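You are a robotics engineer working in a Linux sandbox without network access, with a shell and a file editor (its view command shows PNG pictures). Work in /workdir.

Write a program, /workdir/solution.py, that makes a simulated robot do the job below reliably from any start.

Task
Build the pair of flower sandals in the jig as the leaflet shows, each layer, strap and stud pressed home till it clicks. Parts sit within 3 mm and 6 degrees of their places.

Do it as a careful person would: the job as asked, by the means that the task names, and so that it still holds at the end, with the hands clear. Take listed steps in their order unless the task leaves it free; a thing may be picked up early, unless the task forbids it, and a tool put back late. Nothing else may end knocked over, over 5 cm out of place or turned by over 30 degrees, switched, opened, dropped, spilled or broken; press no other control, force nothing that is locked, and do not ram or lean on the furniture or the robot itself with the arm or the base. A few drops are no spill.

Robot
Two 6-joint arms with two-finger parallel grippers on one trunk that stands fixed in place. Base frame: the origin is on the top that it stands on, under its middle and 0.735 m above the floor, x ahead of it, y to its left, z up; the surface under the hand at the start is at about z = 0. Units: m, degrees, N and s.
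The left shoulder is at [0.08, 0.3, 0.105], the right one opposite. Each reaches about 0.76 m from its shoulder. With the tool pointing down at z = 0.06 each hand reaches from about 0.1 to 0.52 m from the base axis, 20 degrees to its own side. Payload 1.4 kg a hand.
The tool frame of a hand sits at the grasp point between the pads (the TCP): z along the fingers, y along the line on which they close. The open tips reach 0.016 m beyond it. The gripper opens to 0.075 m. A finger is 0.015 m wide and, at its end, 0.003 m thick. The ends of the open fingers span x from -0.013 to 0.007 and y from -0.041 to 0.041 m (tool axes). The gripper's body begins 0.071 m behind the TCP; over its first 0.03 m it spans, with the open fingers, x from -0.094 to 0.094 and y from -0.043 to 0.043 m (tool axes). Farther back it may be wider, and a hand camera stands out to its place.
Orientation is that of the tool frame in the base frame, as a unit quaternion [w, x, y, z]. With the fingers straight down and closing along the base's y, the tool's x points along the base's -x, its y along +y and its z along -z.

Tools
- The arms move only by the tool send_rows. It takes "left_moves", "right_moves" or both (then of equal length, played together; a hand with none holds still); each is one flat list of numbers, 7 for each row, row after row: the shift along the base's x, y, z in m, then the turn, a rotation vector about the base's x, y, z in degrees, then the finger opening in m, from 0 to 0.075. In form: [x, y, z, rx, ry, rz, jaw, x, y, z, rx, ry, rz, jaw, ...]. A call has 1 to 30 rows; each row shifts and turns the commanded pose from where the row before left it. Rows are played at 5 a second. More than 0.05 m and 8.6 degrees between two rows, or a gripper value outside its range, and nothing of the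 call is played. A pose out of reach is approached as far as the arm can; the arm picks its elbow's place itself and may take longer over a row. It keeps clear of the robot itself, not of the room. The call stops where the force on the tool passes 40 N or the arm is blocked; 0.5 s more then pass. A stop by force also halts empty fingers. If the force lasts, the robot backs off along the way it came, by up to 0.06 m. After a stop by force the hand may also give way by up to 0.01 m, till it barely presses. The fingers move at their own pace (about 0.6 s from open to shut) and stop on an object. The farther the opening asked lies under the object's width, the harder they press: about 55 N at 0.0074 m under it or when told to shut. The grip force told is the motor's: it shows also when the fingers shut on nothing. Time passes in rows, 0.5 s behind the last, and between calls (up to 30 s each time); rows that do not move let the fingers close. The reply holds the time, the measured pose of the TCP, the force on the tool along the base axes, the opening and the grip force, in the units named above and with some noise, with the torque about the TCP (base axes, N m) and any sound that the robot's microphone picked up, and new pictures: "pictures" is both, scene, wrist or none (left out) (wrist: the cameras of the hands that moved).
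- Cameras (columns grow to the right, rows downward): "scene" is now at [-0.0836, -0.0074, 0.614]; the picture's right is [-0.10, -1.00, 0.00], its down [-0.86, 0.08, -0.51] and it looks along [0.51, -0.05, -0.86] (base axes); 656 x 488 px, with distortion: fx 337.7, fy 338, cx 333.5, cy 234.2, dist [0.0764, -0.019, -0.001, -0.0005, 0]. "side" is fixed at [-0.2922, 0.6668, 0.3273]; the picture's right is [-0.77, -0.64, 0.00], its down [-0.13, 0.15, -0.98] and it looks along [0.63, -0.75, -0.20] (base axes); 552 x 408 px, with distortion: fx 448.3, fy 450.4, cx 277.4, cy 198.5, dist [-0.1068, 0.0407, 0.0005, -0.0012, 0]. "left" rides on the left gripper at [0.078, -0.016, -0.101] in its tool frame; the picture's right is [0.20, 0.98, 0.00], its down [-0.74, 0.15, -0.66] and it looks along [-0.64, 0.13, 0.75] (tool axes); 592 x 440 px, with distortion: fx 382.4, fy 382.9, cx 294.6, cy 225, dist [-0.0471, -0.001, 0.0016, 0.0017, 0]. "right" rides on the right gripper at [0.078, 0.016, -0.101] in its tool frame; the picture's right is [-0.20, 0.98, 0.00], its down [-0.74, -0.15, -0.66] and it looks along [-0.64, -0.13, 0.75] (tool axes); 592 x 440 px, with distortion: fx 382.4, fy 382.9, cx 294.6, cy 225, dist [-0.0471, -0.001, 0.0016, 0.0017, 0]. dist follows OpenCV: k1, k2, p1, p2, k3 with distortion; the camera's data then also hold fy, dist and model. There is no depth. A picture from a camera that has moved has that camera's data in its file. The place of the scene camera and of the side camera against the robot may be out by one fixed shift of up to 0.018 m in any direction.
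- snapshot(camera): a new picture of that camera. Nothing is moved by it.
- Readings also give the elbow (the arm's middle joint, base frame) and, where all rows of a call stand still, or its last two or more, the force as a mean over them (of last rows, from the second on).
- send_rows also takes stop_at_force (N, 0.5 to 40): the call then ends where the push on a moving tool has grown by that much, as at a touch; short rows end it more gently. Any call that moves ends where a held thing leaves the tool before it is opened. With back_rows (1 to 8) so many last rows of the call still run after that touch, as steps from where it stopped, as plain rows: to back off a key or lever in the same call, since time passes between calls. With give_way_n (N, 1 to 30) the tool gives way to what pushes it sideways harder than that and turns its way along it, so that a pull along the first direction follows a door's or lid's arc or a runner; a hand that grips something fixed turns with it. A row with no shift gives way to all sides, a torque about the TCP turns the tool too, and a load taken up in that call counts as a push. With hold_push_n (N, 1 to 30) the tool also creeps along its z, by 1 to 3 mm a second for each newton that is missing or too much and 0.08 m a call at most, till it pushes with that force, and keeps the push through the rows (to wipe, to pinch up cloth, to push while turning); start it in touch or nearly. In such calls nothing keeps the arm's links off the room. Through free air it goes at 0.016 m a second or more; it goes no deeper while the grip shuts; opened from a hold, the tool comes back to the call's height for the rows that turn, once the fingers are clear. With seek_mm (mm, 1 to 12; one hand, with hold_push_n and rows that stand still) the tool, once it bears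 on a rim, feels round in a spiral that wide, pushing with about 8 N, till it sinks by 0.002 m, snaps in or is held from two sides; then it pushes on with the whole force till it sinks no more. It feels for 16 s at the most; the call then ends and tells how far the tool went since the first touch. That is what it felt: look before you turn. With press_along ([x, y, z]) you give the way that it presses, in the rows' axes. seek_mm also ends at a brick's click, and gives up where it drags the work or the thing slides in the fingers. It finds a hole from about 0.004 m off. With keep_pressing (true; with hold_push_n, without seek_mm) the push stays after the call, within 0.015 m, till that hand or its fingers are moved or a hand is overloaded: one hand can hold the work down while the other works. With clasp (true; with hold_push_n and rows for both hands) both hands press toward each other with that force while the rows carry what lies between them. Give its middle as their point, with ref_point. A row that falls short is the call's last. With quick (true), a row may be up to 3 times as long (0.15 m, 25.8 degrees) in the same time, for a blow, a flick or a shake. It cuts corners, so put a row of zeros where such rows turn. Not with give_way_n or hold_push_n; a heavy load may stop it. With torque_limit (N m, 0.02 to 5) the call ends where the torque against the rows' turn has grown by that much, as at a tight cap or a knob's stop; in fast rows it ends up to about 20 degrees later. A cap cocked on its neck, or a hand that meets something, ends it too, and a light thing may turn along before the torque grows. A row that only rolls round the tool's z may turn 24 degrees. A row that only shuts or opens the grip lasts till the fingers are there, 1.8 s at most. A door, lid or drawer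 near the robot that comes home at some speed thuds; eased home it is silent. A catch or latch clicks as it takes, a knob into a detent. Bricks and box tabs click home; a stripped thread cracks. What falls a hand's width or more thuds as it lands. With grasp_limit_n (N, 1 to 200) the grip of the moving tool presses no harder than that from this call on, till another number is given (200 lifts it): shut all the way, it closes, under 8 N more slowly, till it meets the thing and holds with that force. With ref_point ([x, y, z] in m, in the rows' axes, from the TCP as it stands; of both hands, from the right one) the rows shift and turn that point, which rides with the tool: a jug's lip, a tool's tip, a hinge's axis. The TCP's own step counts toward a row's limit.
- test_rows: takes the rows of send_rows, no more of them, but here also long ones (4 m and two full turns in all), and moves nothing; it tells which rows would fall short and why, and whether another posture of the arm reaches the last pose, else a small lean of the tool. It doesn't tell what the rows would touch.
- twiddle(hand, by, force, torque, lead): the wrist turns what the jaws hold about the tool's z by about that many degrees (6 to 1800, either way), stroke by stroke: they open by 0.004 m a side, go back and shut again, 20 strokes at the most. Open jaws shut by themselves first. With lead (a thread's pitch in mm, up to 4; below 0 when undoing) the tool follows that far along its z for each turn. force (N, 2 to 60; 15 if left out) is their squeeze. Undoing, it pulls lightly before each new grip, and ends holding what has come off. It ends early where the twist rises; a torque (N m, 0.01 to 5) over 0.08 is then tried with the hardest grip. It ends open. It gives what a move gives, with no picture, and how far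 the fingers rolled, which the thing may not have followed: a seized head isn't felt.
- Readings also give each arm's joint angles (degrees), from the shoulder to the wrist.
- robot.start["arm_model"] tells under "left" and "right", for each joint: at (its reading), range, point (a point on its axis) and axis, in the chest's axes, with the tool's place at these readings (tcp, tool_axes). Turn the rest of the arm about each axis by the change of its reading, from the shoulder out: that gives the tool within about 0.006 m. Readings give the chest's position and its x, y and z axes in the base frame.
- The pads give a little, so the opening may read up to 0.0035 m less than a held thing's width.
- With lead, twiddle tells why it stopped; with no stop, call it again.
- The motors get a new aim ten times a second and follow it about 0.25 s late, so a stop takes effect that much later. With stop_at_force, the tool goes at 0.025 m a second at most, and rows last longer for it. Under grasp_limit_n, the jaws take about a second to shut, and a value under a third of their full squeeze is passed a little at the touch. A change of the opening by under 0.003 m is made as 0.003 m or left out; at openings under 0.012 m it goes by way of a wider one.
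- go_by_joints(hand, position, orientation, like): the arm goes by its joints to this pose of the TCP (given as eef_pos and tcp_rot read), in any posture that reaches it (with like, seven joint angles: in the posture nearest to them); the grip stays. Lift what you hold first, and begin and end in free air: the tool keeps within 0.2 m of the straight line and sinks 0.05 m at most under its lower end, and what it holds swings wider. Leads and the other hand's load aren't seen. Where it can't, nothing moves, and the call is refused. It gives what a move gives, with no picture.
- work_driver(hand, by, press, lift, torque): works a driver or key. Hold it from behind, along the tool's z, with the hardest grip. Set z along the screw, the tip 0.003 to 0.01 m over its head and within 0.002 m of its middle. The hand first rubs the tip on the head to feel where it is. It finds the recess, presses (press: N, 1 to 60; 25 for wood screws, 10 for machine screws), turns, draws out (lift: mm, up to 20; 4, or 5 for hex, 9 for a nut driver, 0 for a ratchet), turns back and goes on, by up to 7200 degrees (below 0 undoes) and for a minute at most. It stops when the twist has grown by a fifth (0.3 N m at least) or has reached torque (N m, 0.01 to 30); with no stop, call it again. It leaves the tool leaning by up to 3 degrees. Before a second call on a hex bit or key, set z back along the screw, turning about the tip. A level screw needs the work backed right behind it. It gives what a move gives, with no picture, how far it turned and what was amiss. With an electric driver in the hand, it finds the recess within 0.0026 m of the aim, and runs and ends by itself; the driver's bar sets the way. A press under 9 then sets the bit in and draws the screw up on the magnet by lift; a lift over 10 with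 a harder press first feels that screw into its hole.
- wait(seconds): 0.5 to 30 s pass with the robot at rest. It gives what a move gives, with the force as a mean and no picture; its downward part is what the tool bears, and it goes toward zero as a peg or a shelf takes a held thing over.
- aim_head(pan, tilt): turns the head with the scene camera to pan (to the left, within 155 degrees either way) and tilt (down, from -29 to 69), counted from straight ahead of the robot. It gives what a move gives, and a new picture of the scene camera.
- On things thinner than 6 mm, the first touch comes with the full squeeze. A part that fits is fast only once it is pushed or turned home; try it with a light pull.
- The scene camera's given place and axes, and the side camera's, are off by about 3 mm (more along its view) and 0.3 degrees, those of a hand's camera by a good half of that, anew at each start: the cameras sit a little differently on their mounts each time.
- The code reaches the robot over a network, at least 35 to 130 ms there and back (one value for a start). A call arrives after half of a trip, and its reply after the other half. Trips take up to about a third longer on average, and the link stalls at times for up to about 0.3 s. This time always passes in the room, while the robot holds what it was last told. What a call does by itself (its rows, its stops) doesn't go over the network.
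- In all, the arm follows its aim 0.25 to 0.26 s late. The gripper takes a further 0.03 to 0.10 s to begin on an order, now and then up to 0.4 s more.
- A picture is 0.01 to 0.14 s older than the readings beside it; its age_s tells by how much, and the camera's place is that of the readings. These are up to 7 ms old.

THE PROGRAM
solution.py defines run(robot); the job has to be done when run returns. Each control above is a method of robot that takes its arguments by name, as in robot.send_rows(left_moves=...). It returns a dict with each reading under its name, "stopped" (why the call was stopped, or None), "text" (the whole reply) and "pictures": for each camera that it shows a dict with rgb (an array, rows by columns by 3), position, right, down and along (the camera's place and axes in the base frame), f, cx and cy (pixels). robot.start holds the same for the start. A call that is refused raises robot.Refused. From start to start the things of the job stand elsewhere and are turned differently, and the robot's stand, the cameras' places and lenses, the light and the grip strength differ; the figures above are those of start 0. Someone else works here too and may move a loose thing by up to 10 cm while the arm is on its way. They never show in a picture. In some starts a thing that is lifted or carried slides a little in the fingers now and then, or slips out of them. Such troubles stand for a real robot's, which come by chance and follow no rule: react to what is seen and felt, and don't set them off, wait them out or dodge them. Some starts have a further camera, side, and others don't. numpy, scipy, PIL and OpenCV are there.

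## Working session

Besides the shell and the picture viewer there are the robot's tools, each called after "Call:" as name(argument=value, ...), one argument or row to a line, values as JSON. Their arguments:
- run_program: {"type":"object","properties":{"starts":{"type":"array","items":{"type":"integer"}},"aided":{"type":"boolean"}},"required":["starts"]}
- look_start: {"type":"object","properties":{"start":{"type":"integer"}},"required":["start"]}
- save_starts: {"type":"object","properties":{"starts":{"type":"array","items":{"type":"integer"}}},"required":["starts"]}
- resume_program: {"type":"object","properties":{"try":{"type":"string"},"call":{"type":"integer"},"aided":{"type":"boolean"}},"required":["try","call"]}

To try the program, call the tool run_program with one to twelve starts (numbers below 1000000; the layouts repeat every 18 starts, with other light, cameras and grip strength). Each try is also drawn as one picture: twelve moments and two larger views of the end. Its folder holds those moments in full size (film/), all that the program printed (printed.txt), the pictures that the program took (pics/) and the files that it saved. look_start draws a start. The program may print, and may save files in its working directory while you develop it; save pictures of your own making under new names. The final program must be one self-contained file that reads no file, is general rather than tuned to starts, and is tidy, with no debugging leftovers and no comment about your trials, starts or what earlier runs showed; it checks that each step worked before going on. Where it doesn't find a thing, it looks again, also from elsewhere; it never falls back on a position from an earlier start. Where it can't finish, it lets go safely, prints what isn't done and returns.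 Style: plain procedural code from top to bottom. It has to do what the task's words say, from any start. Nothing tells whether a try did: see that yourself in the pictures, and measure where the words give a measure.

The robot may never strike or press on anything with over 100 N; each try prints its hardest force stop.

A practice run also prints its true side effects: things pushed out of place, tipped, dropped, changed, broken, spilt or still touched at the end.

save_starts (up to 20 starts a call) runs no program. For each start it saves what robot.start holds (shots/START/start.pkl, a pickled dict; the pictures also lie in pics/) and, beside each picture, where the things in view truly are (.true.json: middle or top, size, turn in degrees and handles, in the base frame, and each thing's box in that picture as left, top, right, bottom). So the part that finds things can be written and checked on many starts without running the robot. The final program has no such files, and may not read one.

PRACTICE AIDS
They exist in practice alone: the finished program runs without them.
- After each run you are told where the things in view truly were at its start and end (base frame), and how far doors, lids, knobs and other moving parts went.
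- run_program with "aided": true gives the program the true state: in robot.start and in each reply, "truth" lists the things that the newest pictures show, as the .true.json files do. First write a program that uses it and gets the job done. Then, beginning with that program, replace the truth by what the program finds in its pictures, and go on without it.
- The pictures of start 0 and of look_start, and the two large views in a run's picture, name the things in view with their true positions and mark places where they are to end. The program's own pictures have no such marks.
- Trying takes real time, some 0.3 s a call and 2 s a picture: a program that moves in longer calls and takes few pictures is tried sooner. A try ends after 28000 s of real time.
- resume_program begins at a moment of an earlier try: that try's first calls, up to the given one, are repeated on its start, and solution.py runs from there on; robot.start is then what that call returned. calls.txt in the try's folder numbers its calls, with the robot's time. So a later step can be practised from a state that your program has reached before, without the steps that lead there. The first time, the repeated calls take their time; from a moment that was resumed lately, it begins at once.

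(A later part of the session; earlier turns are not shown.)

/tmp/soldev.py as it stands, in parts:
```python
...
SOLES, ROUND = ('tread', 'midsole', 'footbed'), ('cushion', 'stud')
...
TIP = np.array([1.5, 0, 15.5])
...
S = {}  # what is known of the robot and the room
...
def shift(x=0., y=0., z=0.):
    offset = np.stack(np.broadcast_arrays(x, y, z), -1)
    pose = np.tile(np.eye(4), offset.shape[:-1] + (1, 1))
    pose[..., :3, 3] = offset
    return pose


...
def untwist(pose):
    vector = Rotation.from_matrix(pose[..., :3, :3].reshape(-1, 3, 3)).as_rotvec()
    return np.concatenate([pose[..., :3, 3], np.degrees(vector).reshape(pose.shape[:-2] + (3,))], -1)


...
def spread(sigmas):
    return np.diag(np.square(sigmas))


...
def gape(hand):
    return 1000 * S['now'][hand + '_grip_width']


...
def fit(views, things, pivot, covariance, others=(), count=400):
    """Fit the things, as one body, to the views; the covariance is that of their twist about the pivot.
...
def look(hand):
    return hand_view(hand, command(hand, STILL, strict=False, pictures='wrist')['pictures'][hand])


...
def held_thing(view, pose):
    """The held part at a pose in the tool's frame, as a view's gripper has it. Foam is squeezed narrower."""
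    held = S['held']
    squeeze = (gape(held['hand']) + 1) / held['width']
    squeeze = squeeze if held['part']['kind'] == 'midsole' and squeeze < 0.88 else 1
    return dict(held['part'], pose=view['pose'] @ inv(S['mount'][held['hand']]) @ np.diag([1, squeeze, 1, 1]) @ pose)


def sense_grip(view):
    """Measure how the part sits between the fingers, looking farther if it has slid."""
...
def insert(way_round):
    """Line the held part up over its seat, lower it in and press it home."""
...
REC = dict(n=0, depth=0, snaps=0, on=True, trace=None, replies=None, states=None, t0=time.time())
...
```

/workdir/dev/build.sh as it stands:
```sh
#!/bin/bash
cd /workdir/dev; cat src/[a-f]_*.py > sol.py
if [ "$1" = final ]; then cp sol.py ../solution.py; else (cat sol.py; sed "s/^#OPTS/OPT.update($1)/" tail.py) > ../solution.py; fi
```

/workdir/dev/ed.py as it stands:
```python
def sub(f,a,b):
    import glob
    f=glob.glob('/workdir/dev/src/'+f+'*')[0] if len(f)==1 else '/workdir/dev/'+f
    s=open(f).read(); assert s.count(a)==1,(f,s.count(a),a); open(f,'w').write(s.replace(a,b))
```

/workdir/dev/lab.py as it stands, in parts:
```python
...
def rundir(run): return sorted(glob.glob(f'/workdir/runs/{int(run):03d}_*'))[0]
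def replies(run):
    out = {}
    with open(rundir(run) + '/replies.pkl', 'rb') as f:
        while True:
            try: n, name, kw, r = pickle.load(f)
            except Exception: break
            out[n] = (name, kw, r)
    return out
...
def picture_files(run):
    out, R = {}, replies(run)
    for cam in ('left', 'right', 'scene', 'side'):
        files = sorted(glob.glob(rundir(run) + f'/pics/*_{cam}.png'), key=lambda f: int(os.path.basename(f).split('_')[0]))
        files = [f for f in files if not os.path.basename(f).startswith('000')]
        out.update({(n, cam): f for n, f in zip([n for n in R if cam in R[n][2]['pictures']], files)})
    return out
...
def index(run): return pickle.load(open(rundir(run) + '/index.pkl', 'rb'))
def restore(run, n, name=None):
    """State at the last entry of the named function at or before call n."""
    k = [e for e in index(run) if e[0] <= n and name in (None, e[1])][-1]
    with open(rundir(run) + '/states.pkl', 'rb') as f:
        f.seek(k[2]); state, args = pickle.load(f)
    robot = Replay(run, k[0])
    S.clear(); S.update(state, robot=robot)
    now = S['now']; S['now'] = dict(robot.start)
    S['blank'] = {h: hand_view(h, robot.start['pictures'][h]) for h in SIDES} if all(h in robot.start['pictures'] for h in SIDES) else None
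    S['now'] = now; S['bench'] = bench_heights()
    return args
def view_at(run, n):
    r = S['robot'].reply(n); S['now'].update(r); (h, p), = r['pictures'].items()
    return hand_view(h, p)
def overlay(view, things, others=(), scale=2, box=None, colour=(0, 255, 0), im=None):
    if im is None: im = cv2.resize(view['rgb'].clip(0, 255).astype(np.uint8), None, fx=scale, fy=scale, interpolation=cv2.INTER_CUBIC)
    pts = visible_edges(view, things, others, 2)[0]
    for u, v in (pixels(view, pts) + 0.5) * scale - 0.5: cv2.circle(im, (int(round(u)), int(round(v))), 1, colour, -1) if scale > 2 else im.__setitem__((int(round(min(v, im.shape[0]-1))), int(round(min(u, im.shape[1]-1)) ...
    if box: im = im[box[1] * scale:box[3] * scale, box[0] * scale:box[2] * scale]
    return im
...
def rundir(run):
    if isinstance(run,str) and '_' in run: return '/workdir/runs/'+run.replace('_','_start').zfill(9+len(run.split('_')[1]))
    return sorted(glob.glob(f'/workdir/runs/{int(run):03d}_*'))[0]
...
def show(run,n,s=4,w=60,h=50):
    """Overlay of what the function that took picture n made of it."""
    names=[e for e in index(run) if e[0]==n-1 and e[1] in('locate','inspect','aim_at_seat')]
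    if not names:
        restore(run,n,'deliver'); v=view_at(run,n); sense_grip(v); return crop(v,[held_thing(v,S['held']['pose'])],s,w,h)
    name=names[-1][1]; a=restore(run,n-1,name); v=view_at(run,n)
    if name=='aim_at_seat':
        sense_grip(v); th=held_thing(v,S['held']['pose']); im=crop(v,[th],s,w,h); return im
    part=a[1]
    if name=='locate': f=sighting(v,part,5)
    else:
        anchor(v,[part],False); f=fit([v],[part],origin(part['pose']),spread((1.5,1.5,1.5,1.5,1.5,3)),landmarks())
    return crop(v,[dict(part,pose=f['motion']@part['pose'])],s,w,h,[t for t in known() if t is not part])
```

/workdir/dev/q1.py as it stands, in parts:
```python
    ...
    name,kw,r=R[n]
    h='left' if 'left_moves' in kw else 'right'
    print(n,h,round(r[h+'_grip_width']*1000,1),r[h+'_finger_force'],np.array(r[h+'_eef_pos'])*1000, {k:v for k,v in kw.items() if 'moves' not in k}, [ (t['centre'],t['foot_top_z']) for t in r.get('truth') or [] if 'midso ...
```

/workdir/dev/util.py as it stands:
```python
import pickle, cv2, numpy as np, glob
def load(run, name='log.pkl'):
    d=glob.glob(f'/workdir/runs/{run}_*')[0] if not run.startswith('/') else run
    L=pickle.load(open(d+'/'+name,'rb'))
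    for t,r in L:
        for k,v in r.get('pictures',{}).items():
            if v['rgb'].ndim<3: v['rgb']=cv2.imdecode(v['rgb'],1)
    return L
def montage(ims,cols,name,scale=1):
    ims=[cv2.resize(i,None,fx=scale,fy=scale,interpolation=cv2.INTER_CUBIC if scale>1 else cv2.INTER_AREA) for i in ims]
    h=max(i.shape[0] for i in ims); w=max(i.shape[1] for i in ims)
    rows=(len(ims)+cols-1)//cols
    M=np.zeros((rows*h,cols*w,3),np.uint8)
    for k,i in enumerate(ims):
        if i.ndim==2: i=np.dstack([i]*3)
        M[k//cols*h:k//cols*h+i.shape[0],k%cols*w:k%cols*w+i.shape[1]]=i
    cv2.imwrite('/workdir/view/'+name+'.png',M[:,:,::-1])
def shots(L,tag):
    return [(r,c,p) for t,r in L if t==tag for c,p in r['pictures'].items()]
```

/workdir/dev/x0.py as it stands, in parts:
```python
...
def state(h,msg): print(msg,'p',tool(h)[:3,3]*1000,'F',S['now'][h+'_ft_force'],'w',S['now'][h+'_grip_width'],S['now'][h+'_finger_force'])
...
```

View /workdir/view/a.png

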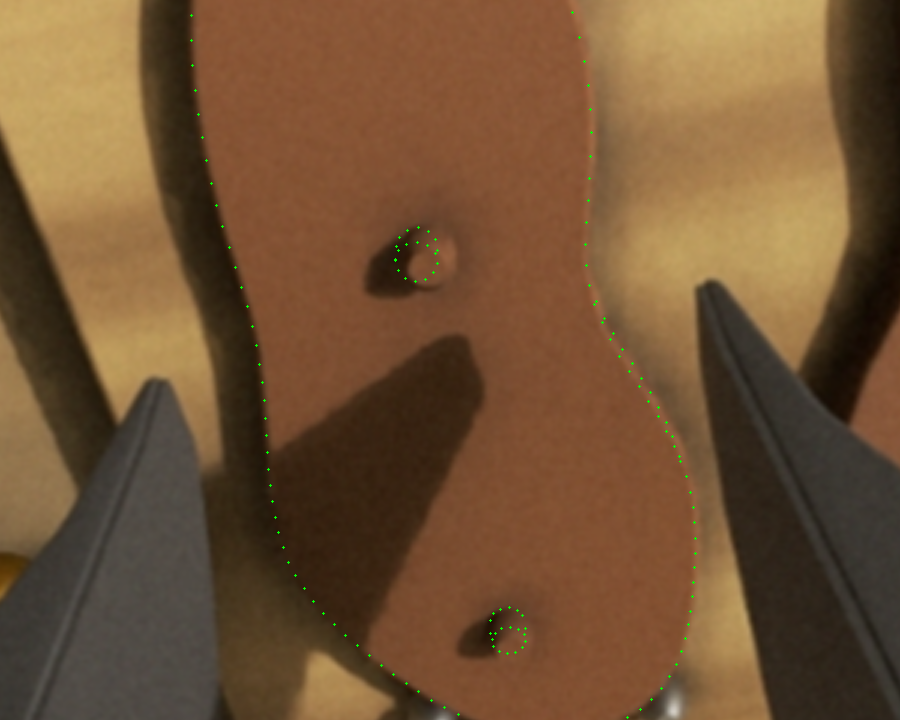

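```bash
cd /workdir/dev && cat > /tmp/a.py <<'E'
import sys; sys.path.insert(0,'/workdir/dev')
from lab import *
ims=[]
for n in (118,136,145):
    restore('19_17',n,'deliver') if n>118 else restore('19_17',118,'deliver')
    v=view_at('19_17',n); held=S['held']
    im=overlay(v,[held_thing(v,inv(held['grip']))],scale=2,colour=(0,255,255))
    im=overlay(v,[held_thing(v,held['pose'])],scale=2,im=im)
    ims.append(im[:760,150:1034])
montage(ims[1:],2,'a',1)
E
python /tmp/a.py
```

```text
(no output)
```

View /workdir/view/a.png

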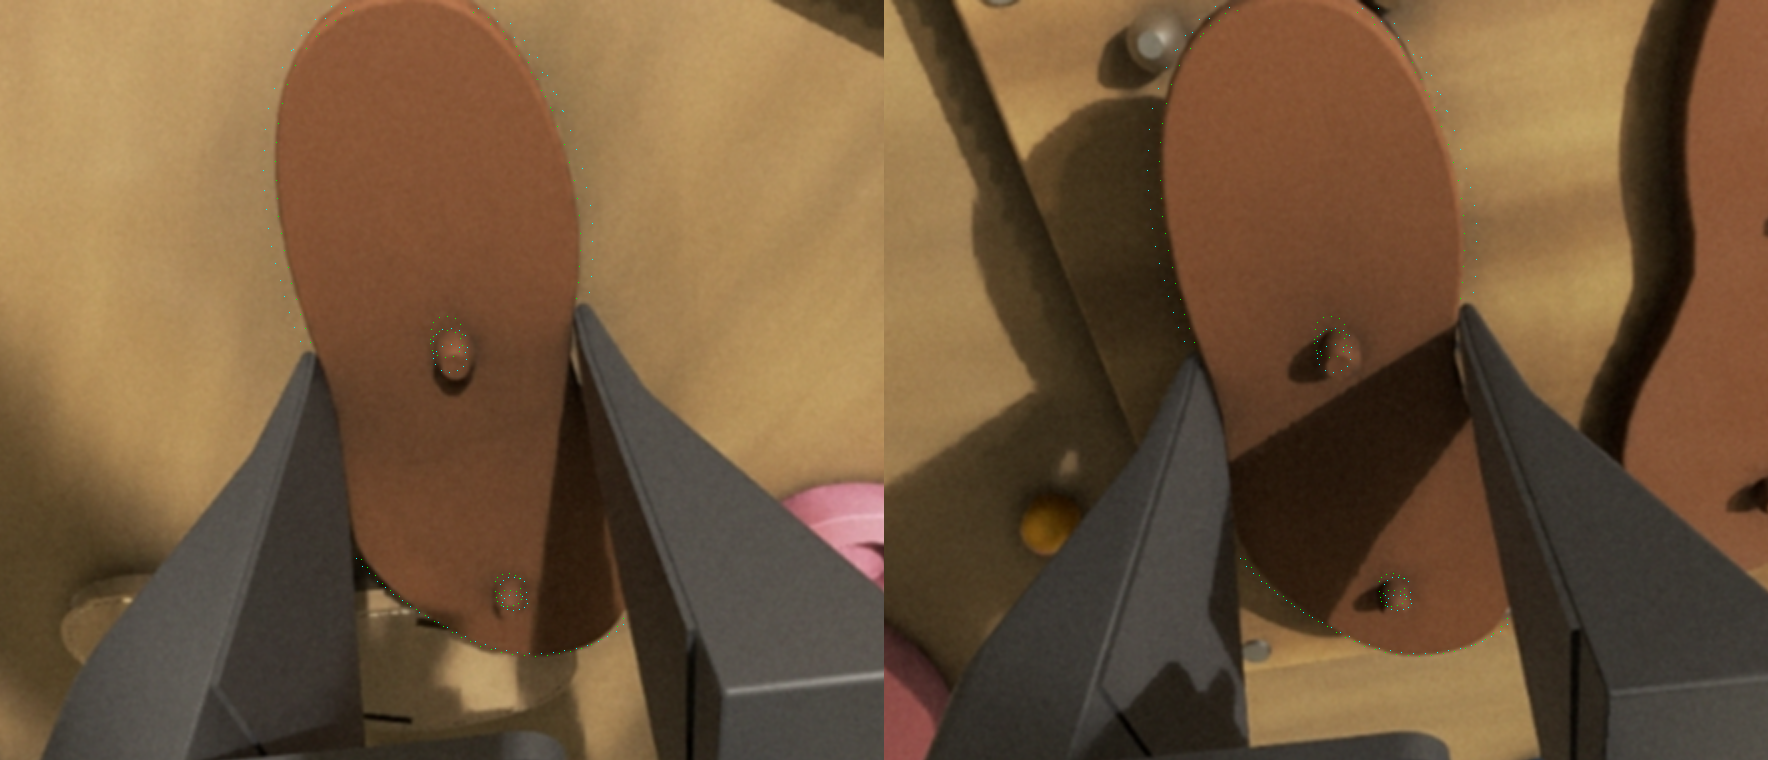

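```bash
cd /workdir/dev && cat > /tmp/a.py <<'E'
import sys; sys.path.insert(0,'/workdir/dev')
from lab import *
REC['fits']=False
runs=[os.path.basename(d).replace('_start','_').lstrip('0') for d in sorted(glob.glob('/workdir/runs/*'))]
kinds=sys.argv[1].split(',')
for run in runs:
    idx=index(run); out=[]
    for e in idx:
        if e[1]!='deliver': continue
        with open(rundir(run)+'/states.pkl','rb') as f:
            f.seek(e[2]); state,args=pickle.load(f)
        if not state['held'] or state['held']['part']['kind'] not in kinds: continue
        restore(run,e[0],'deliver'); held=S['held']
        if 'pictures' not in S['robot'].R[e[0]][2] or not S['robot'].R[e[0]][2]['pictures']: continue
        v=view_at(run,e[0]); gripper=v['pose']@inv(S['mount'][held['hand']])
        res=[]
        g=gape(held['hand'])
        for sq in np.arange(max(0.6,(g-2)/held['width']),1.021,0.015):
            th=dict(held['part'],pose=gripper@np.diag([1,sq,1,1])@inv(held['grip']))
            f=fit([v],[th],gripper@shift(*TIP),spread((1.5,0.6,0.6,1,1,2)),count=200)
            res.append((f['quality'],sq,f['twist'][2]))
        if res:
            b=max(res); out.append(f"{held['part']['kind'][:3]} g{g:.1f}/{held['width']:.0f} sq{b[1]:.2f} w{b[1]*held['width']-g:+.1f} q{b[0]:.2f}/{res[-2][0] if len(res)>1 else 0:.2f}")
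        if len(out)>=3: break
    print(run,' | '.join(out),flush=True)
E
timeout 560 python /tmp/a.py tread
```

```text
15_0 tre g47.7/50 sq0.93 w-1.2 q0.61/0.36 | tre g49.7/50 sq0.95 w-2.0 q0.54/0.38
15_2 
16_1 tre g48.5/50 sq0.93 w-2.0 q0.66/0.31 | tre g49.3/50 sq0.95 w-2.0 q0.65/0.36
16_11 tre g48.1/50 sq0.92 w-2.0 q0.69/0.34 | tre g48.5/50 sq0.93 w-2.0 q0.69/0.28
16_2 tre g60.2/65 sq0.91 w-1.0 q0.68/0.29 | tre g47.8/50 sq0.92 w-2.0 q0.75/0.39 | tre g47.6/50 sq0.93 w-1.2 q0.74/0.37
16_3 tre g46.2/50 sq0.93 w+0.2 q0.75/0.41 | tre g47.3/50 sq0.91 w-2.0 q0.70/0.34
16_4 tre g46.4/50 sq0.93 w+0.3 q0.63/0.48 | tre g60.9/65 sq0.94 w-0.1 q0.68/0.45
16_8 tre g48.5/50 sq0.93 w-2.0 q0.70/0.48 | tre g47.5/50 sq0.93 w-1.2 q0.74/0.45
17_10 tre g48.4/50 sq0.93 w-2.0 q0.72/0.38 | tre g47.6/50 sq1.00 w+2.5 q0.31/0.31
17_11 tre g47.7/50 sq0.93 w-1.2 q0.79/0.39 | tre g48.5/50 sq0.93 w-2.0 q0.70/0.35
17_5 tre g48.6/50 sq0.93 w-2.0 q0.62/0.27 | tre g47.8/50 sq0.93 w-1.2 q0.62/0.36
17_6 tre g47.7/50 sq0.91 w-2.0 q0.80/0.29 | tre g48.2/50 sq0.92 w-2.0 q0.70/0.35
17_9 tre g47.9/50 sq0.92 w-2.0 q0.70/0.34 | tre g49.0/50 sq0.94 w-2.0 q0.55/0.39
19_12 tre g48.6/50 sq0.93 w-2.0 q0.67/0.39 | tre g46.2/50 sq0.93 w+0.2 q0.65/0.41 | tre g47.3/50 sq0.94 w-0.5 q0.79/0.30
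19_13 tre g48.5/50 sq0.93 w-2.0 q0.68/0.33 | tre g60.5/65 sq0.93 w-0.0 q0.68/0.30 | tre g46.1/50 sq0.91 w-0.5 q0.87/0.32
19_14 tre g61.0/65 sq0.92 w-1.0 q0.71/0.41 | tre g47.3/50 sq0.91 w-2.0 q0.74/0.40 | tre g46.5/50 sq0.92 w-0.5 q0.68/0.33
19_15 tre g48.6/50 sq0.93 w-2.0 q0.61/0.29 | tre g51.0/50 sq1.01 w-0.5 q0.36/0.29 | tre g48.6/50 sq0.93 w-2.0 q0.71/0.42
19_16 tre g47.4/50 sq0.92 w-1.2 q0.67/0.46 | tre g48.0/50 sq0.92 w-2.0 q0.66/0.28 | tre g46.1/50 sq0.91 w-0.5 q0.80/0.40
19_17 tre g48.3/50 sq0.93 w-2.0 q0.72/0.33 | tre g46.1/50 sq0.90 w-1.2 q0.78/0.35 | tre g46.9/50 sq0.93 w-0.5 q0.65/0.34
```

```bash
cd /workdir/dev && sed -i 's/max(0.6,(g-2)\/held\[.width.\])/max(0.6,(g-5)\/held["width"])/' /tmp/a.py && (timeout 560 python /tmp/a.py midsole > /tmp/o1 &  timeout 560 python /tmp/a.py footbed > /tmp/o2; wait; cat /tmp/o1 /tmp/o2)
```

```text
15_0 mid g34.5/53 sq0.69 w+1.8 q0.74/0.17 | mid g36.7/53 sq0.69 w-0.3 q0.57/0.26
15_2 
16_1 mid g35.3/53 sq0.69 w+1.0 q0.60/0.14 | mid g36.5/53 sq0.69 w-0.2 q0.65/0.20
16_11 mid g35.5/53 sq0.72 w+2.4 q0.62/0.25 | mid g37.7/53 sq0.71 w-0.3 q0.47/0.24
16_2 mid g33.8/53 sq0.68 w+1.7 q0.75/0.25 | mid g34.2/53 sq0.69 w+2.1 q0.62/0.30
16_3 mid g35.4/53 sq0.69 w+0.9 q0.69/0.17 | mid g38.1/53 sq0.69 w-1.8 q0.54/0.22
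16_4 mid g33.9/53 sq0.68 w+1.6 q0.69/0.17 | mid g36.2/53 sq0.66 w-1.5 q0.54/0.16
16_8 mid g36.3/53 sq0.68 w-0.8 q0.55/0.19 | mid g35.6/53 sq0.68 w-0.1 q0.61/0.24
17_10 mid g33.0/53 sq0.66 w+1.7 q0.70/0.20 | mid g35.9/53 sq0.68 w-0.4 q0.70/0.19 | mid g33.8/53 sq0.65 w+0.1 q0.60/0.16
17_11 mid g35.2/53 sq0.69 w+1.1 q0.74/0.24 | mid g37.4/53 sq0.71 w-0.3 q0.58/0.17
17_5 mid g36.5/53 sq0.66 w-1.8 q0.61/0.23 | mid g34.0/53 sq0.69 w+2.3 q0.61/0.23
17_6 mid g33.5/53 sq0.66 w+1.2 q0.72/0.18 | mid g35.4/53 sq0.63 w-2.3 q0.52/0.21
17_9 mid g36.7/53 sq0.69 w-0.3 q0.72/0.20 | mid g37.0/53 sq0.70 w-0.3 q0.52/0.20
19_12 mid g32.5/53 sq0.66 w+2.2 q0.78/0.17 | mid g36.0/53 sq0.68 w-0.5 q0.59/0.17 | mid g42.3/68 sq0.65 w+1.3 q0.70/0.23
19_13 mid g33.5/53 sq0.69 w+2.8 q0.62/0.21 | mid g37.8/53 sq0.73 w+0.5 q0.40/0.20
19_14 mid g34.7/53 sq0.68 w+0.8 q0.68/0.18 | mid g36.1/53 sq0.71 w+1.0 q0.54/0.20 | mid g42.8/68 sq0.66 w+1.8 q0.76/0.20
19_15 mid g33.5/53 sq0.66 w+1.2 q0.71/0.10 | mid g35.7/53 sq0.68 w-0.2 q0.62/0.20
19_16 mid g34.6/53 sq0.69 w+1.7 q0.70/0.20 | mid g36.5/53 sq0.69 w-0.2 q0.62/0.24 | mid g36.2/53 sq0.68 w-0.7 q0.54/0.26
19_17 
15_0 foo g65.9/67 sq1.00 w+1.0 q0.97/0.97 | foo g49.7/52 sq1.01 w+2.8 q0.94/0.92 | foo g65.9/67 sq0.98 w+0.0 q0.80/0.69
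15_2 
16_1 foo g51.1/52 sq0.99 w+0.5 q0.95/0.95 | foo g65.8/67 sq0.98 w+0.0 q0.78/0.67
16_11 foo g50.7/52 sq0.98 w+0.5 q0.89/0.87 | foo g50.7/52 sq1.00 w+1.2 q0.85/0.85
16_2 foo g50.8/52 sq1.00 w+1.2 q0.90/0.90 | foo g51.0/52 sq0.99 w+0.5 q0.80/0.75
16_3 foo g50.7/52 sq1.00 w+1.2 q0.89/0.89 | foo g51.3/52 sq0.98 w-0.3 q0.86/0.84
16_4 foo g49.6/52 sq0.99 w+2.0 q0.87/0.87 | foo g51.3/52 sq1.00 w+0.5 q0.84/0.84
16_8 foo g50.2/52 sq0.99 w+1.2 q0.93/0.91 | foo g49.5/52 sq1.01 w+2.8 q0.81/0.81 | foo g50.2/52 sq0.99 w+1.2 q0.58/0.57
17_10 foo g50.7/52 sq1.00 w+1.2 q0.95/0.95 | foo g50.7/52 sq1.00 w+1.2 q0.82/0.82
17_11 foo g51.4/52 sq1.00 w+0.5 q0.91/0.91 | foo g50.7/52 sq1.00 w+1.2 q0.85/0.85
17_5 foo g51.6/52 sq0.99 w-0.3 q0.93/0.85 | foo g50.8/52 sq1.00 w+1.2 q0.78/0.78
17_6 foo g51.2/52 sq0.99 w+0.5 q0.88/0.88 | foo g52.2/52 sq1.00 w-0.3 q0.84/0.84
17_9 foo g49.8/52 sq1.00 w+2.0 q0.89/0.89 | foo g56.2/52 sq0.98 w-5.0 q0.80/0.64 | foo g50.8/52 sq0.99 w+0.5 q0.75/0.71
19_12 foo g50.0/52 sq1.02 w+2.8 q0.92/0.92 | foo g50.8/52 sq1.00 w+1.2 q0.85/0.85
19_13 
19_14 
19_15 foo g49.7/52 sq1.01 w+2.8 q0.90/0.88 | foo g50.4/52 sq0.99 w+1.2 q0.94/0.94 | foo g50.4/52 sq0.99 w+1.2 q0.86/0.86
19_16 
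19_17 
```

```bash
cd /workdir/dev && sed -i 's/max(0.6,(g-5)\/held\["width"\])/0.82/; s/1.021,0.015/1.07,0.02/; s/len(out)>=3/len(out)>=2/' /tmp/a.py && (timeout 560 python /tmp/a.py cushion > /tmp/o1 &  timeout 560 python /tmp/a.py flower > /tmp/o2; wait; cat /tmp/o1 /tmp/o2 | grep q)
```

```text
15_0 cus g23.1/23 sq1.00 w-0.1 q1.00/0.71 | cus g23.0/23 sq0.98 w-0.5 q0.83/0.34
16_1 cus g23.2/23 sq0.94 w-1.6 q0.66/0.47 | cus g23.0/23 sq1.00 w+0.0 q1.00/0.57
16_11 cus g22.9/23 sq0.98 w-0.4 q1.00/0.52 | cus g22.9/23 sq1.04 w+1.0 q1.00/1.00
16_2 cus g22.3/23 sq0.96 w-0.2 q0.97/0.55 | cus g22.4/23 sq1.02 w+1.1 q0.94/0.94
16_3 cus g22.1/23 sq0.96 w-0.0 q1.00/0.56 | cus g23.1/23 sq0.98 w-0.6 q0.90/0.45
16_4 cus g22.3/23 sq0.96 w-0.2 q1.00/0.50 | cus g22.9/23 sq1.00 w+0.1 q0.93/0.64
16_8 cus g23.1/23 sq0.98 w-0.6 q1.00/0.59 | cus g22.4/23 sq0.98 w+0.1 q1.00/0.75
17_10 cus g22.9/23 sq0.96 w-0.8 q1.00/0.72 | cus g22.6/23 sq0.96 w-0.5 q0.87/0.53
17_11 cus g22.9/23 sq0.96 w-0.8 q1.00/0.61 | cus g22.6/23 sq1.04 w+1.3 q0.32/0.32
17_5 cus g22.4/23 sq1.00 w+0.6 q1.00/0.76 | cus g22.4/23 sq1.00 w+0.6 q1.00/0.78
17_6 cus g23.0/23 sq1.00 w+0.0 q1.00/0.69 | cus g22.8/23 sq1.00 w+0.2 q1.00/0.74
17_9 cus g22.4/23 sq0.94 w-0.8 q0.90/0.61 | cus g23.0/23 sq0.94 w-1.4 q0.82/0.40
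19_12 cus g22.7/23 sq1.00 w+0.3 q1.00/0.79 | cus g22.4/23 sq0.96 w-0.3 q0.82/0.41
19_14 cus g23.0/23 sq1.00 w+0.0 q1.00/0.66 | cus g23.0/23 sq0.96 w-0.9 q1.00/0.57
19_15 cus g22.1/23 sq1.00 w+0.9 q0.83/0.59 | cus g22.2/23 sq0.98 w+0.3 q1.00/0.57
19_16 cus g23.0/23 sq1.00 w+0.0 q1.00/0.79
15_0 flo g28.9/29 sq1.00 w+0.1 q0.71/0.66 | flo g28.9/29 sq0.96 w-1.1 q0.54/0.41
16_1 flo g28.9/29 sq1.00 w+0.1 q0.69/0.55 | flo g28.9/29 sq0.98 w-0.5 q0.71/0.64
16_11 flo g28.9/29 sq1.02 w+0.7 q0.81/0.72 | flo g28.9/29 sq1.02 w+0.7 q0.89/0.86
16_2 flo g29.1/29 sq1.00 w-0.1 q0.76/0.65 | flo g29.1/29 sq1.02 w+0.5 q0.83/0.83
16_3 flo g28.9/29 sq0.98 w-0.5 q0.61/0.55 | flo g28.9/29 sq1.02 w+0.7 q0.87/0.70
16_4 flo g29.0/29 sq1.00 w+0.0 q0.65/0.51 | flo g29.0/29 sq1.02 w+0.6 q0.82/0.74
16_8 flo g29.0/29 sq0.98 w-0.6 q0.86/0.72 | flo g29.0/29 sq1.00 w+0.0 q0.67/0.54
17_10 flo g28.9/29 sq0.94 w-1.6 q0.64/0.55 | flo g28.9/29 sq1.02 w+0.7 q0.64/0.41
17_11 flo g28.9/29 sq1.04 w+1.3 q0.81/0.81 | flo g28.9/29 sq1.00 w+0.1 q0.87/0.82
17_5 flo g28.9/29 sq1.00 w+0.1 q0.64/0.50 | flo g28.9/29 sq0.98 w-0.5 q0.80/0.77
17_6 flo g29.0/29 sq1.00 w+0.0 q0.88/0.79 | flo g29.0/29 sq1.00 w+0.0 q0.78/0.70
17_9 flo g28.9/29 sq0.98 w-0.5 q0.73/0.55 | flo g28.9/29 sq1.00 w+0.1 q0.64/0.53
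19_12 flo g29.0/29 sq1.00 w+0.0 q0.73/0.54 | flo g29.0/29 sq1.00 w+0.0 q0.77/0.64
```

```bash
cd /workdir/dev && cp -r src src_019 && python - <<'E'
from ed import sub
sub('a',"SOLES, ROUND = ('tread', 'midsole', 'footbed'), ('cushion', 'stud')\n",
"SOLES, ROUND = ('tread', 'midsole', 'footbed'), ('cushion', 'stud')\nSQUEEZED = {'tread': 0.925, 'midsole': 0.68}  # about the share of its width that a soft part keeps in the grip\n")
sub('f','''    """The held part at a pose in the tool's frame, as a view's gripper has it. Foam is squeezed narrower."""
    held = S['held']
    squeeze = (gape(held['hand']) + 1) / held['width']
    squeeze = squeeze if held['part']['kind'] == 'midsole' and squeeze < 0.88 else 1
    return dict(held['part'], pose=view['pose'] @ inv(S['mount'][held['hand']]) @ np.diag([1, squeeze, 1, 1]) @ pose)
''','''    """The held part at a pose in the tool's frame, as a view's gripper has it."""
    held = S['held']
    gripper = view['pose'] @ inv(S['mount'][held['hand']])
    return dict(held['part'], pose=gripper @ np.diag([1, held['squeeze'], 1, 1]) @ pose)


def sense_squeeze(view):
    """Measure how much narrower a soft part is in the grip."""
    held, ratings = S['held'], {}
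    pivot, usual = view['pose'] @ inv(S['mount'][held['hand']]) @ shift(*TIP), held['squeeze']
    for change in np.arange(-0.06, 0.08, 0.012):
        held['squeeze'] = usual + change
        found = fit([view], [held_thing(view, held['pose'])], pivot, spread((1.5, 0.6, 0.6, 1, 1, 2)))
        ratings[usual + change] = found['quality'] - 30 * change ** 2 - 0.03 * abs(found['twist'][2])
    held['squeeze'] = max(ratings, key=ratings.get)
''')
sub('f',"expected=inv(way['grip']))","expected=inv(way['grip']),\n                     squeeze=SQUEEZED.get(part['kind'], 1))")
sub('f',"""    sense_grip(look(way['hand']))


def let_go""","""    view = look(way['hand'])
    if way['part']['kind'] in SQUEEZED:
        sense_squeeze(view)
    sense_grip(view)


def let_go""")
E
./build.sh; cat > /tmp/b.py <<'E'
import sys; sys.path.insert(0,'/workdir/dev')
from lab import *
REC['fits']=False
runs=[os.path.basename(d).replace('_start','_').lstrip('0') for d in sorted(glob.glob('/workdir/runs/01[67]*'))]+['19_17','19_13']
kinds=sys.argv[1].split(',')
for run in runs:
    idx=index(run)
    for k,e in enumerate(idx):
        if e[1]!='deliver': continue
        with open(rundir(run)+'/states.pkl','rb') as f:
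            f.seek(e[2]); state,args=pickle.load(f)
        if not state['held'] or state['held']['part']['kind'] not in kinds: continue
        restore(run,e[0],'deliver'); held=S['held']
        if not S['robot'].R[e[0]][2]['pictures']: continue
        old=untwist(held['grip']@held['pose'])
        held.update(pose=inv(held['grip']),expected=inv(held['grip']),squeeze=SQUEEZED[held['part']['kind']])
        v=view_at(run,e[0]); sense_squeeze(v); q=sense_grip(v)
        s=f"{run} {e[0]} {held['part']['name'][0]} old {old} sq {held['squeeze']:.3f} q{q:.2f} {untwist(held['grip']@held['pose'])}"
        aims=[]
        for e2 in idx[k+1:]:
            if e2[1] in('deliver','inspect'): break
            if e2[1]=='aim_at_seat': aims.append(e2[0]+1)
        if aims:
            v=view_at(run,aims[-1]); q=sense_grip(v); s+=f" | q{q:.2f} {untwist(held['grip']@held['pose'])}"
        import re
        print(re.sub(r'-?0\.([] ])',r'0\1',re.sub(' +',' ',s)).replace('[ ','['),flush=True)
E
(timeout 560 python /tmp/b.py tread > /tmp/o1 &  timeout 560 python /tmp/b.py midsole > /tmp/o2; wait; cat /tmp/o1; echo; cat /tmp/o2)
```

```text
16_1 93 l old [1.5 -0.7 -5.9 -1.1 -3.6 0.6] sq 0.925 q0.65 [-0.7 0.3 1.4 -1.2 1.2 -0.6] | q0.76 [-0.9 0.3 0.9 -1.1 0.5 -0.7]
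16_1 121 r old [0.3 -1.5 -3.9 2.4 -3.4 0.9] sq 0.937 q0.61 [-1.5 -0.3 0.9 -1.2 -0.8 1.4] | q0.61 [-1.6 -0.4 1.1 0.1 -0.5 1.1]
16_11 94 l old [3. 0 -5.2 1.7 -3.5 2.4] sq 0.937 q0.69 [1.2 0.6 0.8 1. 0.5 1.3] | q0.73 [0.8 0.5 0.4 1.4 -0.1 1. ]
16_11 123 r old [3. -0.9 -4.4 1.3 -2.2 0.8] sq 0.937 q0.71 [-0.1 -0.4 0.1 -0.1 -0.4 0.5] | q0.69 [-0.5 0 0.8 -0.1 0.3 -0.1]
16_2 90 l old [1.6 -1.3 -10.7 3.4 -7.8 1.3] sq 0.925 q0.70 [0.3 0.2 -0.8 1. 0 -0.9]
16_2 109 l old [1.2 -0.8 -7.3 -0.5 -5.2 1.1] sq 0.913 q0.74 [-1.3 0.2 1.2 -0.5 0.2 -0.4] | q0.77 [-1.1 0.2 1.1 -0.7 0.3 -0.4]
16_2 143 r old [1.4 -1.6 -4.7 3.3 -3.1 1. ] sq 0.925 q0.75 [0 -0.1 0.2 -0.5 -0.4 1. ] | q0.69 [-0.2 -0.2 0 -0.5 -0.5 0.9]
16_3 91 l old [2. 0.8 -0.4 0.6 2.2 -0.2] sq 0.913 q0.76 [1.1 -0.3 -0.3 1.1 0.6 -3.2] | q0.80 [1.5 -0.3 -0.5 1. 2. -3.5]
16_3 129 r old [3.8 -1.6 -6.3 1.1 -4.3 -1.2] sq 0.925 q0.62 [1.4 -0.6 0.4 -0.3 -0.1 -1.3] | q0.62 [1.3 -0.4 0.6 -0.4 -0.1 -1.1]
16_4 87 l old [5. 0.4 -5.2 1.5 -2.9 -2.3] sq 0.937 q0.65 [0.8 0.1 -0.2 0.6 0.1 -0.9] | q0.72 [0.5 -0.1 0 0.7 0.2 -1.3]
16_4 116 r old [1.9 -0.9 -7.6 1.3 -3.2 0.4] sq 0.937 q0.67 [-1.8 0 -1. -0.8 -0.8 0.3] | q0.60 [-0.9 0.1 -0.9 2.1 0.2 -0.5]
16_8 104 l old [0.9 0.6 -4.8 0.4 -3.5 -1.6] sq 0.925 q0.72 [-1.4 0 1.1 0.6 0.3 -0.7] | q0.57 [-1.3 0.1 0.7 0.4 0.2 -0.5]
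16_8 141 r old [2.3 -1.4 -6.1 1.5 -4.2 0.1] sq 0.925 q0.72 [-0.4 -0.3 1.1 -0.1 0.2 -0.3] | q0.62 [0.8 -0.5 0.7 1.5 0.7 -1.4]
17_10 91 l old [1.2 0.8 -4. -0.8 -3.2 -1.4] sq 0.937 q0.72 [-0.1 0.1 0.4 -0.1 -0.2 -0.7] | q0.68 [1. 0.5 -1.3 0.1 -1. -0.8]
17_10 135 r old [1.4 -1.7 -8.7 -3.8 9.9 -0.4] sq 0.949 q0.64 [-0.9 -0.8 -3.3 -3.8 12.4 -0.5] | q0.66 [-0.4 -0.7 -3.9 -4.1 12.2 -0.6]
17_11 94 l old [3.2 0 -5.5 1.8 -3.5 1.9] sq 0.925 q0.77 [1.5 0.6 0.5 1.2 0.5 0.8] | q0.74 [1.3 0.7 0.6 0.6 0.5 0.7]
17_11 118 r old [3. -0.7 -3.5 1.6 -2.1 0.6] sq 0.925 q0.70 [0.2 -0.3 1.2 -0.3 0.1 0.3] | q0.73 [-0.3 0 1.9 0.5 0.7 -0.4]
17_5 92 l old [2.9 1.1 -7. -0.7 -4.8 -1.2] sq 0.901 q0.73 [-1.2 0.2 1.2 -0.5 0.1 -0.2] | q0.69 [-1.6 0.1 1.3 0.1 -0.2 -0.1]
17_5 124 r old [2.4 -1.5 -4.4 5.1 -2. 0.3] sq 0.925 q0.59 [-0.6 -0.1 0.5 0.4 -0.2 0.6] | q0.63 [-0.3 -0.1 0.6 1. 0.1 0.4]
17_6 87 l old [0.9 -0.4 -6. 0.9 -3.8 0 ] sq 0.925 q0.76 [-1. 0.1 -0.6 0.1 -0.3 -1. ] | q0.71 [-1. 0.1 -0.9 0.6 -0.6 -0.8]
17_6 115 r old [1.2 -0.9 -5.7 0.5 -4.7 1.4] sq 0.913 q0.73 [-1.2 0 1.2 -0.7 0 0.6] | q0.72 [-1.3 0 1.3 -0.9 0 0.6]
17_9 91 l old [2.6 1.2 -6.6 1.2 -4.9 1. ] sq 0.913 q0.71 [0.3 0.6 0.5 0 0.1 1.9] | q0.64 [0.5 0.4 0.4 1.2 -0.1 1.3]
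17_9 122 r old [0.1 -1.1 -4.5 1.2 -3.7 2. ] sq 0.925 q0.73 [-1.5 -0.3 0.3 -0.8 -0.4 0.9] | q0.71 [-1.5 -0.5 0.4 1.1 0 0.5]
19_17 89 l old [1.3 -0.6 -4.7 1.2 -3.8 0 ] sq 0.925 q0.73 [-0.8 0.3 0.8 -0.5 -0.2 -0.4] | q0.73 [-0.7 0.2 0.6 0.4 -0.3 -0.4]
19_17 118 r old [-3.2 0.5 -8. -2.8 4.4 1. ] sq 0.913 q0.80 [-0.4 -0.5 -0.8 0.5 0.4 0.6]
19_17 136 r old [3. -1.1 -6.5 0 -4.3 -0.3] sq 0.925 q0.64 [-0.1 -0.3 0.2 0.3 -0.4 -0.6] | q0.60 [0 -0.2 -0.9 -1.4 -1.2 -0.4]
19_13 94 l old [1.7 1.4 -6.4 -2.3 -3.4 -0.4] sq 0.925 q0.74 [-1.4 0.6 0.4 -2.2 0.3 -0.1]
19_13 112 l old [7.7 1.4 -8.5 -0.4 -3.7 -1.3] sq 0.913 q0.69 [-0.1 -0.2 0.1 -0.5 -0.2 0 ] | q0.71 [1.7 0.3 -1.8 0.5 -1.1 -0.8]
19_13 143 l old [0.9 -2. -1.1 -0.2 1.3 -4. ] sq 0.913 q0.86 [0.8 -0.6 0 0.4 -0.1 -3.1] | q0.81 [-1.4 -1.2 -8.7 0.7 13. -3.4]
19_13 169 r old [0.4 -1.1 -6.5 -1.5 -5.9 2. ] sq 0.937 q0.65 [-0.7 -0.3 0 0.2 -0.8 0.9]
19_13 190 r old [4.8 -0.9 -0.8 -1.7 -1.9 1.6] sq 0.937 q0.55 [-0.3 -0.1 2.3 -1.5 -0.2 1. ] | q0.63 [0.3 -0.5 1.4 -1.9 -0.6 0.5]
19_13 219 r old [-2.2 -2.1 -6.8 4.5 3.4 -2. ] sq 0.913 q0.80 [0.4 -1.1 1.1 -0.4 -0.1 -1.1] | q0.84 [0.3 -1.1 0.9 0 0.1 -0.8]

16_1 152 l old [-3.1 0 -0.4 -2.6 0.1 -4. ] sq 0.692 q0.75 [-3. 0 -0.5 -2.4 0 -4. ] | q0.12 [-1.3 -0.6 -0.2 -1. 0 -5.7]
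16_1 188 r old [-0.4 -0.4 0 0.1 -1. 3.1] sq 0.692 q0.71 [-1.2 -0.2 1.7 1.8 0.2 2.6] | q0.12 [0.7 -0.2 1.3 1.6 0.2 2.7]
16_11 151 l old [-1.8 -0.6 -0.3 -2.1 -0.1 -4.2] sq 0.692 q0.75 [-1.9 -0.6 -0.2 -2.2 -0.1 -4.2] | q0.21 [-1.4 0.3 0.2 -0.1 0.7 1.2]
16_11 184 r old [-0.6 0.2 0.5 0.9 -2.4 4.6] sq 0.728 q0.55 [-1.1 0.1 0.6 0.3 -2.1 4.3] | q0.19 [0.1 1. -0.1 -0.3 -0.8 4.7]
16_2 176 l old [-1.6 -0.6 -0.2 -2. 0 -4. ] sq 0.668 q0.74 [-1.3 -0.7 -0.5 -1.8 -0.1 -3.9] | q0.21 [-0.1 0.1 -1.2 0 0.1 0.6]
16_2 205 r old [-2.8 0.3 0 1.8 0.1 3.7] sq 0.668 q0.69 [-3. 0.3 0.1 2.1 0.2 3.7] | q0.22 [-2.5 -0.2 0.7 1.9 1.2 3.4]
16_3 154 l old [-1.2 -0.6 0.2 -2.1 -0.5 -4.1] sq 0.692 q0.71 [-1. -0.6 0.1 -2. -0.6 -4.1] | q0.13 [-0.6 0.2 0.8 -0.5 0 3. ]
16_3 183 r old [-0.8 -1. -2.2 2.2 -1.7 3. ] sq 0.704 q0.71 [-2.5 -0.6 1.1 1.1 0.1 2.5] | q0.17 [-0.1 1.8 -0.5 -0.5 0.9 5.8]
16_4 145 l old [-0.8 -0.5 1. -1.9 -0.2 -3.4] sq 0.668 q0.75 [-0.6 -0.5 0.7 -1.7 -0.3 -3.4] | q0.11 [0 0.3 0.8 -0.4 0.1 1.7]
16_4 173 r old [-1.2 -0.5 -0.5 -0.6 -1.2 3.8] sq 0.680 q0.69 [-2. -0.5 0.7 0.8 -0.3 3.3] | q0.14 [0.2 -0.5 -0.6 0.9 -0.7 2. ]
16_8 178 l old [-2.4 0 -0.9 -3. -0.1 -3.4] sq 0.680 q0.78 [-2.8 0.3 -0.5 -4.2 0.1 -3.1] | q0.12 [-2.1 1.2 0.2 -4.7 1.4 -2.1]
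16_8 208 r old [-0.7 -0.4 0.4 0.8 -1. 3. ] sq 0.680 q0.71 [-1.2 -0.2 1.5 1.4 -0.3 2.8] | q0.15 [0.6 0 0.3 -0.1 -0.4 1.8]
17_10 162 l old [-1.4 -0.3 1.4 0.2 -0.7 -3.1] sq 0.656 q0.73 [-0.9 -0.5 1.2 0.4 -0.7 -3.3]
17_10 182 l old [-0.6 0.6 -1.3 -2.7 -1.6 -3. ] sq 0.680 q0.70 [-1.7 0.2 0.9 -2.6 -0.4 -2.7] | q0.18 [1.2 -2.2 -2.5 0.6 -0.7 -7. ]
17_10 212 r old [-1.6 0.4 1.3 0.4 0.3 3.2] sq 0.680 q0.62 [-0.6 0.4 0.4 0.1 -0.2 3.6] | q0.16 [0 0.7 0.9 -1.1 0.5 3.5]
17_11 148 l old [-1.5 -0.6 0.1 -2.1 0 -4. ] sq 0.692 q0.73 [-1.3 -0.6 -0.1 -2. -0.1 -4. ] | q0.20 [-1.1 0.2 0.5 0.2 0.7 1.1]
17_11 179 r old [-0.5 -1. -2.3 2.6 -2.1 3.7] sq 0.680 q0.67 [-2.7 -0.2 2. 3. 0.5 3. ] | q0.16 [-1.3 -0.6 1.6 3. 1.1 2.7]
17_5 151 l old [-1.9 0.3 -0.6 -2.5 -0.5 -3.5] sq 0.668 q0.71 [-2.8 0.8 0.5 -1.4 0.3 -2.9] | q0.17 [0 -2.1 -0.4 -0.4 1.7 -6.9]
17_5 182 r old [-2.8 0.6 1.4 0.7 0.3 2.9] sq 0.680 q0.63 [-1.6 0.5 0.2 0.8 -0.2 3.1] | q0.14 [-0.9 -0.5 1. 0.6 -0.1 1.2]
17_6 145 l old [-2. -0.3 0.1 -1.2 0.2 -4.1] sq 0.668 q0.67 [-1.3 -0.2 -0.6 -1.4 -0.1 -4.2] | q0.13 [-0.9 0.3 -0.1 -0.8 0.7 3.8]
17_6 174 r old [-1.5 -0.2 -1.8 0.9 -1.3 4. ] sq 0.656 q0.75 [-3.4 -0.2 0.8 1.6 0.4 3.1] | q0.19 [-1.2 2.1 -0.8 -3.2 0.2 5.9]
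17_9 203 l old [-0.7 0.8 -1.7 -4.6 -1.6 -3.4] sq 0.680 q0.73 [-2.3 0.6 1. -2.3 0.2 -2.8] | q0.13 [-0.5 1.1 1. -1.8 0.1 -1.6]
17_9 234 r old [-0.7 0 0.3 1.1 -1.1 3.6] sq 0.680 q0.70 [-2.2 -0.1 2.1 1.3 0.6 2.4] | q0.21 [0.6 1.7 -0.6 -1.5 -0.3 5.3]
19_13 258 l old [-0.3 -0.2 1.9 -0.3 0.2 -1.8] sq 0.680 q0.65 [0.9 -0.2 1.4 -0.7 0 -1.9] | q0.26 [-0.1 1.2 1. -0.5 2.2 3.6]
19_13 411 r old [-1.4 -0.6 0 -0.1 -1.9 3.6] sq 0.728 q0.70 [-1.5 -0.8 0 1.9 -1.4 3.2]
```

```bash
cd /workdir/dev && cat > /tmp/c.py <<'E'
import sys; sys.path.insert(0,'/workdir/dev')
from lab import *
for run,a,b in (('16_1',89,104),('16_1',148,166),('16_1',184,202),('17_9',199,215)):
    R=replies(run)
    s=[]
    for n in range(a,b):
        name,kw,r=R[n]; h='left' if 'left_moves' in kw else 'right'
        s.append(f"{n}{'*' if r['pictures'] else ''}:{1000*r[h+'_grip_width']:.1f}/{r[h+'_finger_force']:.0f}@{r['clock']:.0f}")
    print(run,' '.join(s))
E
python /tmp/c.py; grep -n "^ *1[56][0-9] " ../runs/016_start1/trace.txt | grep "fit midsole\|aim" | cut -c1-170 | head
```

```text
16_1 89:65.0/0@235 90:65.0/0@236 91:48.5/32@237 92:48.5/33@239 93*:48.5/32@239 94:48.4/33@246 95:48.5/32@247 96*:48.4/32@248 97:48.4/32@249 98:48.4/32@250 99:48.4/33@251 100*:48.4/32@252 101:48.4/33@253 102:48.4/32@254 103:48.4/32@255
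16_1 148:68.0/0@314 149:68.0/0@315 150:37.6/33@317 151:35.3/35@318 152*:35.3/36@319 153:35.3/35@321 154:50.6/40@323 155*:51.2/44@324 156:51.2/43@325 157:51.2/43@326 158*:51.2/43@327 159:51.2/43@328 160:51.2/43@329 161:51.2/43@330 162:51.2/43@331 163:51.2/43@333 164:51.2/43@334 165:51.2/43@336
16_1 184:68.0/0@371 185:68.0/0@372 186:38.0/30@374 187:36.5/36@375 188*:36.5/36@376 189:36.5/35@378 190:52.3/51@380 191*:53.0/52@380 192:53.0/52@382 193:53.0/52@383 194:53.0/52@384 195*:53.0/52@384 196:52.9/52@386 197:52.9/52@386 198:52.9/52@387 199:52.9/52@388 200:52.9/52@390 201:52.9/52@392
17_9 199:67.6/0@442 200:67.6/0@443 201:39.0/23@445 202:36.7/33@446 203*:36.7/33@447 204:36.7/33@450 205:52.6/46@451 206*:53.5/34@452 207:53.5/34@453 208:53.4/34@454 209:53.4/33@455 210*:53.4/34@456 211:53.4/34@458 212:53.4/34@458 213:53.4/34@460 214:53.4/34@460
197: 152  318.7     fit midsole 1 q=0.69 n=162 [ 2.8  1.1 -0.3  2.1  0.1  3.7]
198: 152  318.7     fit midsole 1 q=0.75 n=165 [ 2.9  1.2 -0.3  3.5  0.1  3.2]
204: 155  323.5         fit midsole 1 q=0.73 n=155 [-1.4 -0.6  1.  -2.5  0.2 -3.7]
205: 155  323.5         fit midsole 1 q=0.72 n=156 [-1.3 -0.8  0.7 -2.9  0.2 -3.5]
208: 155  323.5         aim [ -1.1   2.3 -19.3  -1.6  -0.1  -3.8] slip [-1.3  0.4 -1.1 -1.2  0.2  0.3]
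210: 158  326.6         fit midsole 1 q=0.73 n=156 [-1.4 -0.7  0.9 -2.7  0.2 -3.5]
211: 158  326.6         fit midsole 1 q=0.74 n=156 [-1.4 -0.8  0.8 -3.   0.1 -3.4]
214: 158  326.6         aim [-0.5  0.5 -9.7 -0.3 -0.1 -0.3] slip [-1.3  0.3 -1.  -0.9  0.2  0.1]
227: 168  339.7       fit midsole 1 q=0.81 n=200 [ 0.4 -0.5  0.5 -0.1 -0.4 -0.4]
```

```bash
cd /workdir/dev && python - <<'E'
from ed import sub
sub('f','''    """The held part at a pose in the tool's frame, as a view's gripper has it."""
    held = S['held']
    gripper = view['pose'] @ inv(S['mount'][held['hand']])
    return dict(held['part'], pose=gripper @ np.diag([1, held['squeeze'], 1, 1]) @ pose)
''','''    """The held part at a pose in the tool's frame, as a view's gripper has it. Squeezed foam may spring back."""
    held = S['held']
    gripper = view['pose'] @ inv(S['mount'][held['hand']])
    squeeze = held['squeeze'] if gape(held['hand']) / held['width'] < held['squeeze'] + 0.2 else 1
    return dict(held['part'], pose=gripper @ np.diag([1, squeeze, 1, 1]) @ pose)
''')
E
./build.sh; for s in 12 13 14 15 16; do echo "== $s"; uniq -c ../runs/019_start$s/printed.txt | cut -c1-110 | sed -E 's/^ +//' | paste -sd'|' | cut -c1-1100; done; ls ../runs/019_start12/film
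```

```text
== 12
1 the right arm has no free way|1 drop left tread|2 the left tread does not sit right|1 drop right tread|2 the right tread does not sit right|1 drop right midsole|1 drop left cushion|1 drop right cushion|1 the right cushion is not where it was|1 drop left toe strap|1 the left arm did not get there: out of reach|1 the right arm did not get there: stopped in row 2 (right hand): the arm was blocked (forearm on someth|1 the left instep strap is not where it was|1 drop right flower|1 the right arm did not get there: out of reach|1 the right arm has no free way|7 no grasp of the right flower leads to its seat|1 giving up|1 Not done: right flower, left stud, right stud
== 13
1 drop left tread|1 the left tread does not sit right|1 drop right tread|1 the right tread does not sit right|1 the right midsole is not where it was|1 drop right midsole|6 no grasp of the right midsole leads to its seat|1 giving up|1 Not done: right midsole, left cushion, right cushion, left footbed, right footbed, left toe strap, rig
== 14
2 the right arm has no free way|1 drop left tread|1 the left arm has no free way|1 drop right tread|1 drop right midsole|1 drop left cushion|1 drop right cushion|1 drop right stud|6 no grasp of the right cushion leads to its seat|1 giving up|1 Not done: right cushion, left footbed, right footbed, left toe strap, right toe strap, left instep str
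== 15
1 drop right tread|1 drop left cushion|1 drop left footbed|1 drop left toe strap|1 drop right toe strap|1 drop left instep strap|1 drop right instep strap|7 the jig cannot be made out|1 giving up|1 Not done: right instep strap, left flower, right flower, left stud, right stud
== 16
1 drop left tread|1 drop right midsole|1 drop left cushion|7 no grasp of the left cushion leads to its seat|1 giving up|1 Not done: left cushion, right cushion, left footbed, right footbed, left toe strap, right toe strap, l
00_0s.png
01_50s.png
02_111s.png
03_206s.png
04_322s.png
05_494s.png
06_798s.png
07_985s.png
08_1215s.png
09_1503s.png
10_1848s.png
11_2182s.png
```

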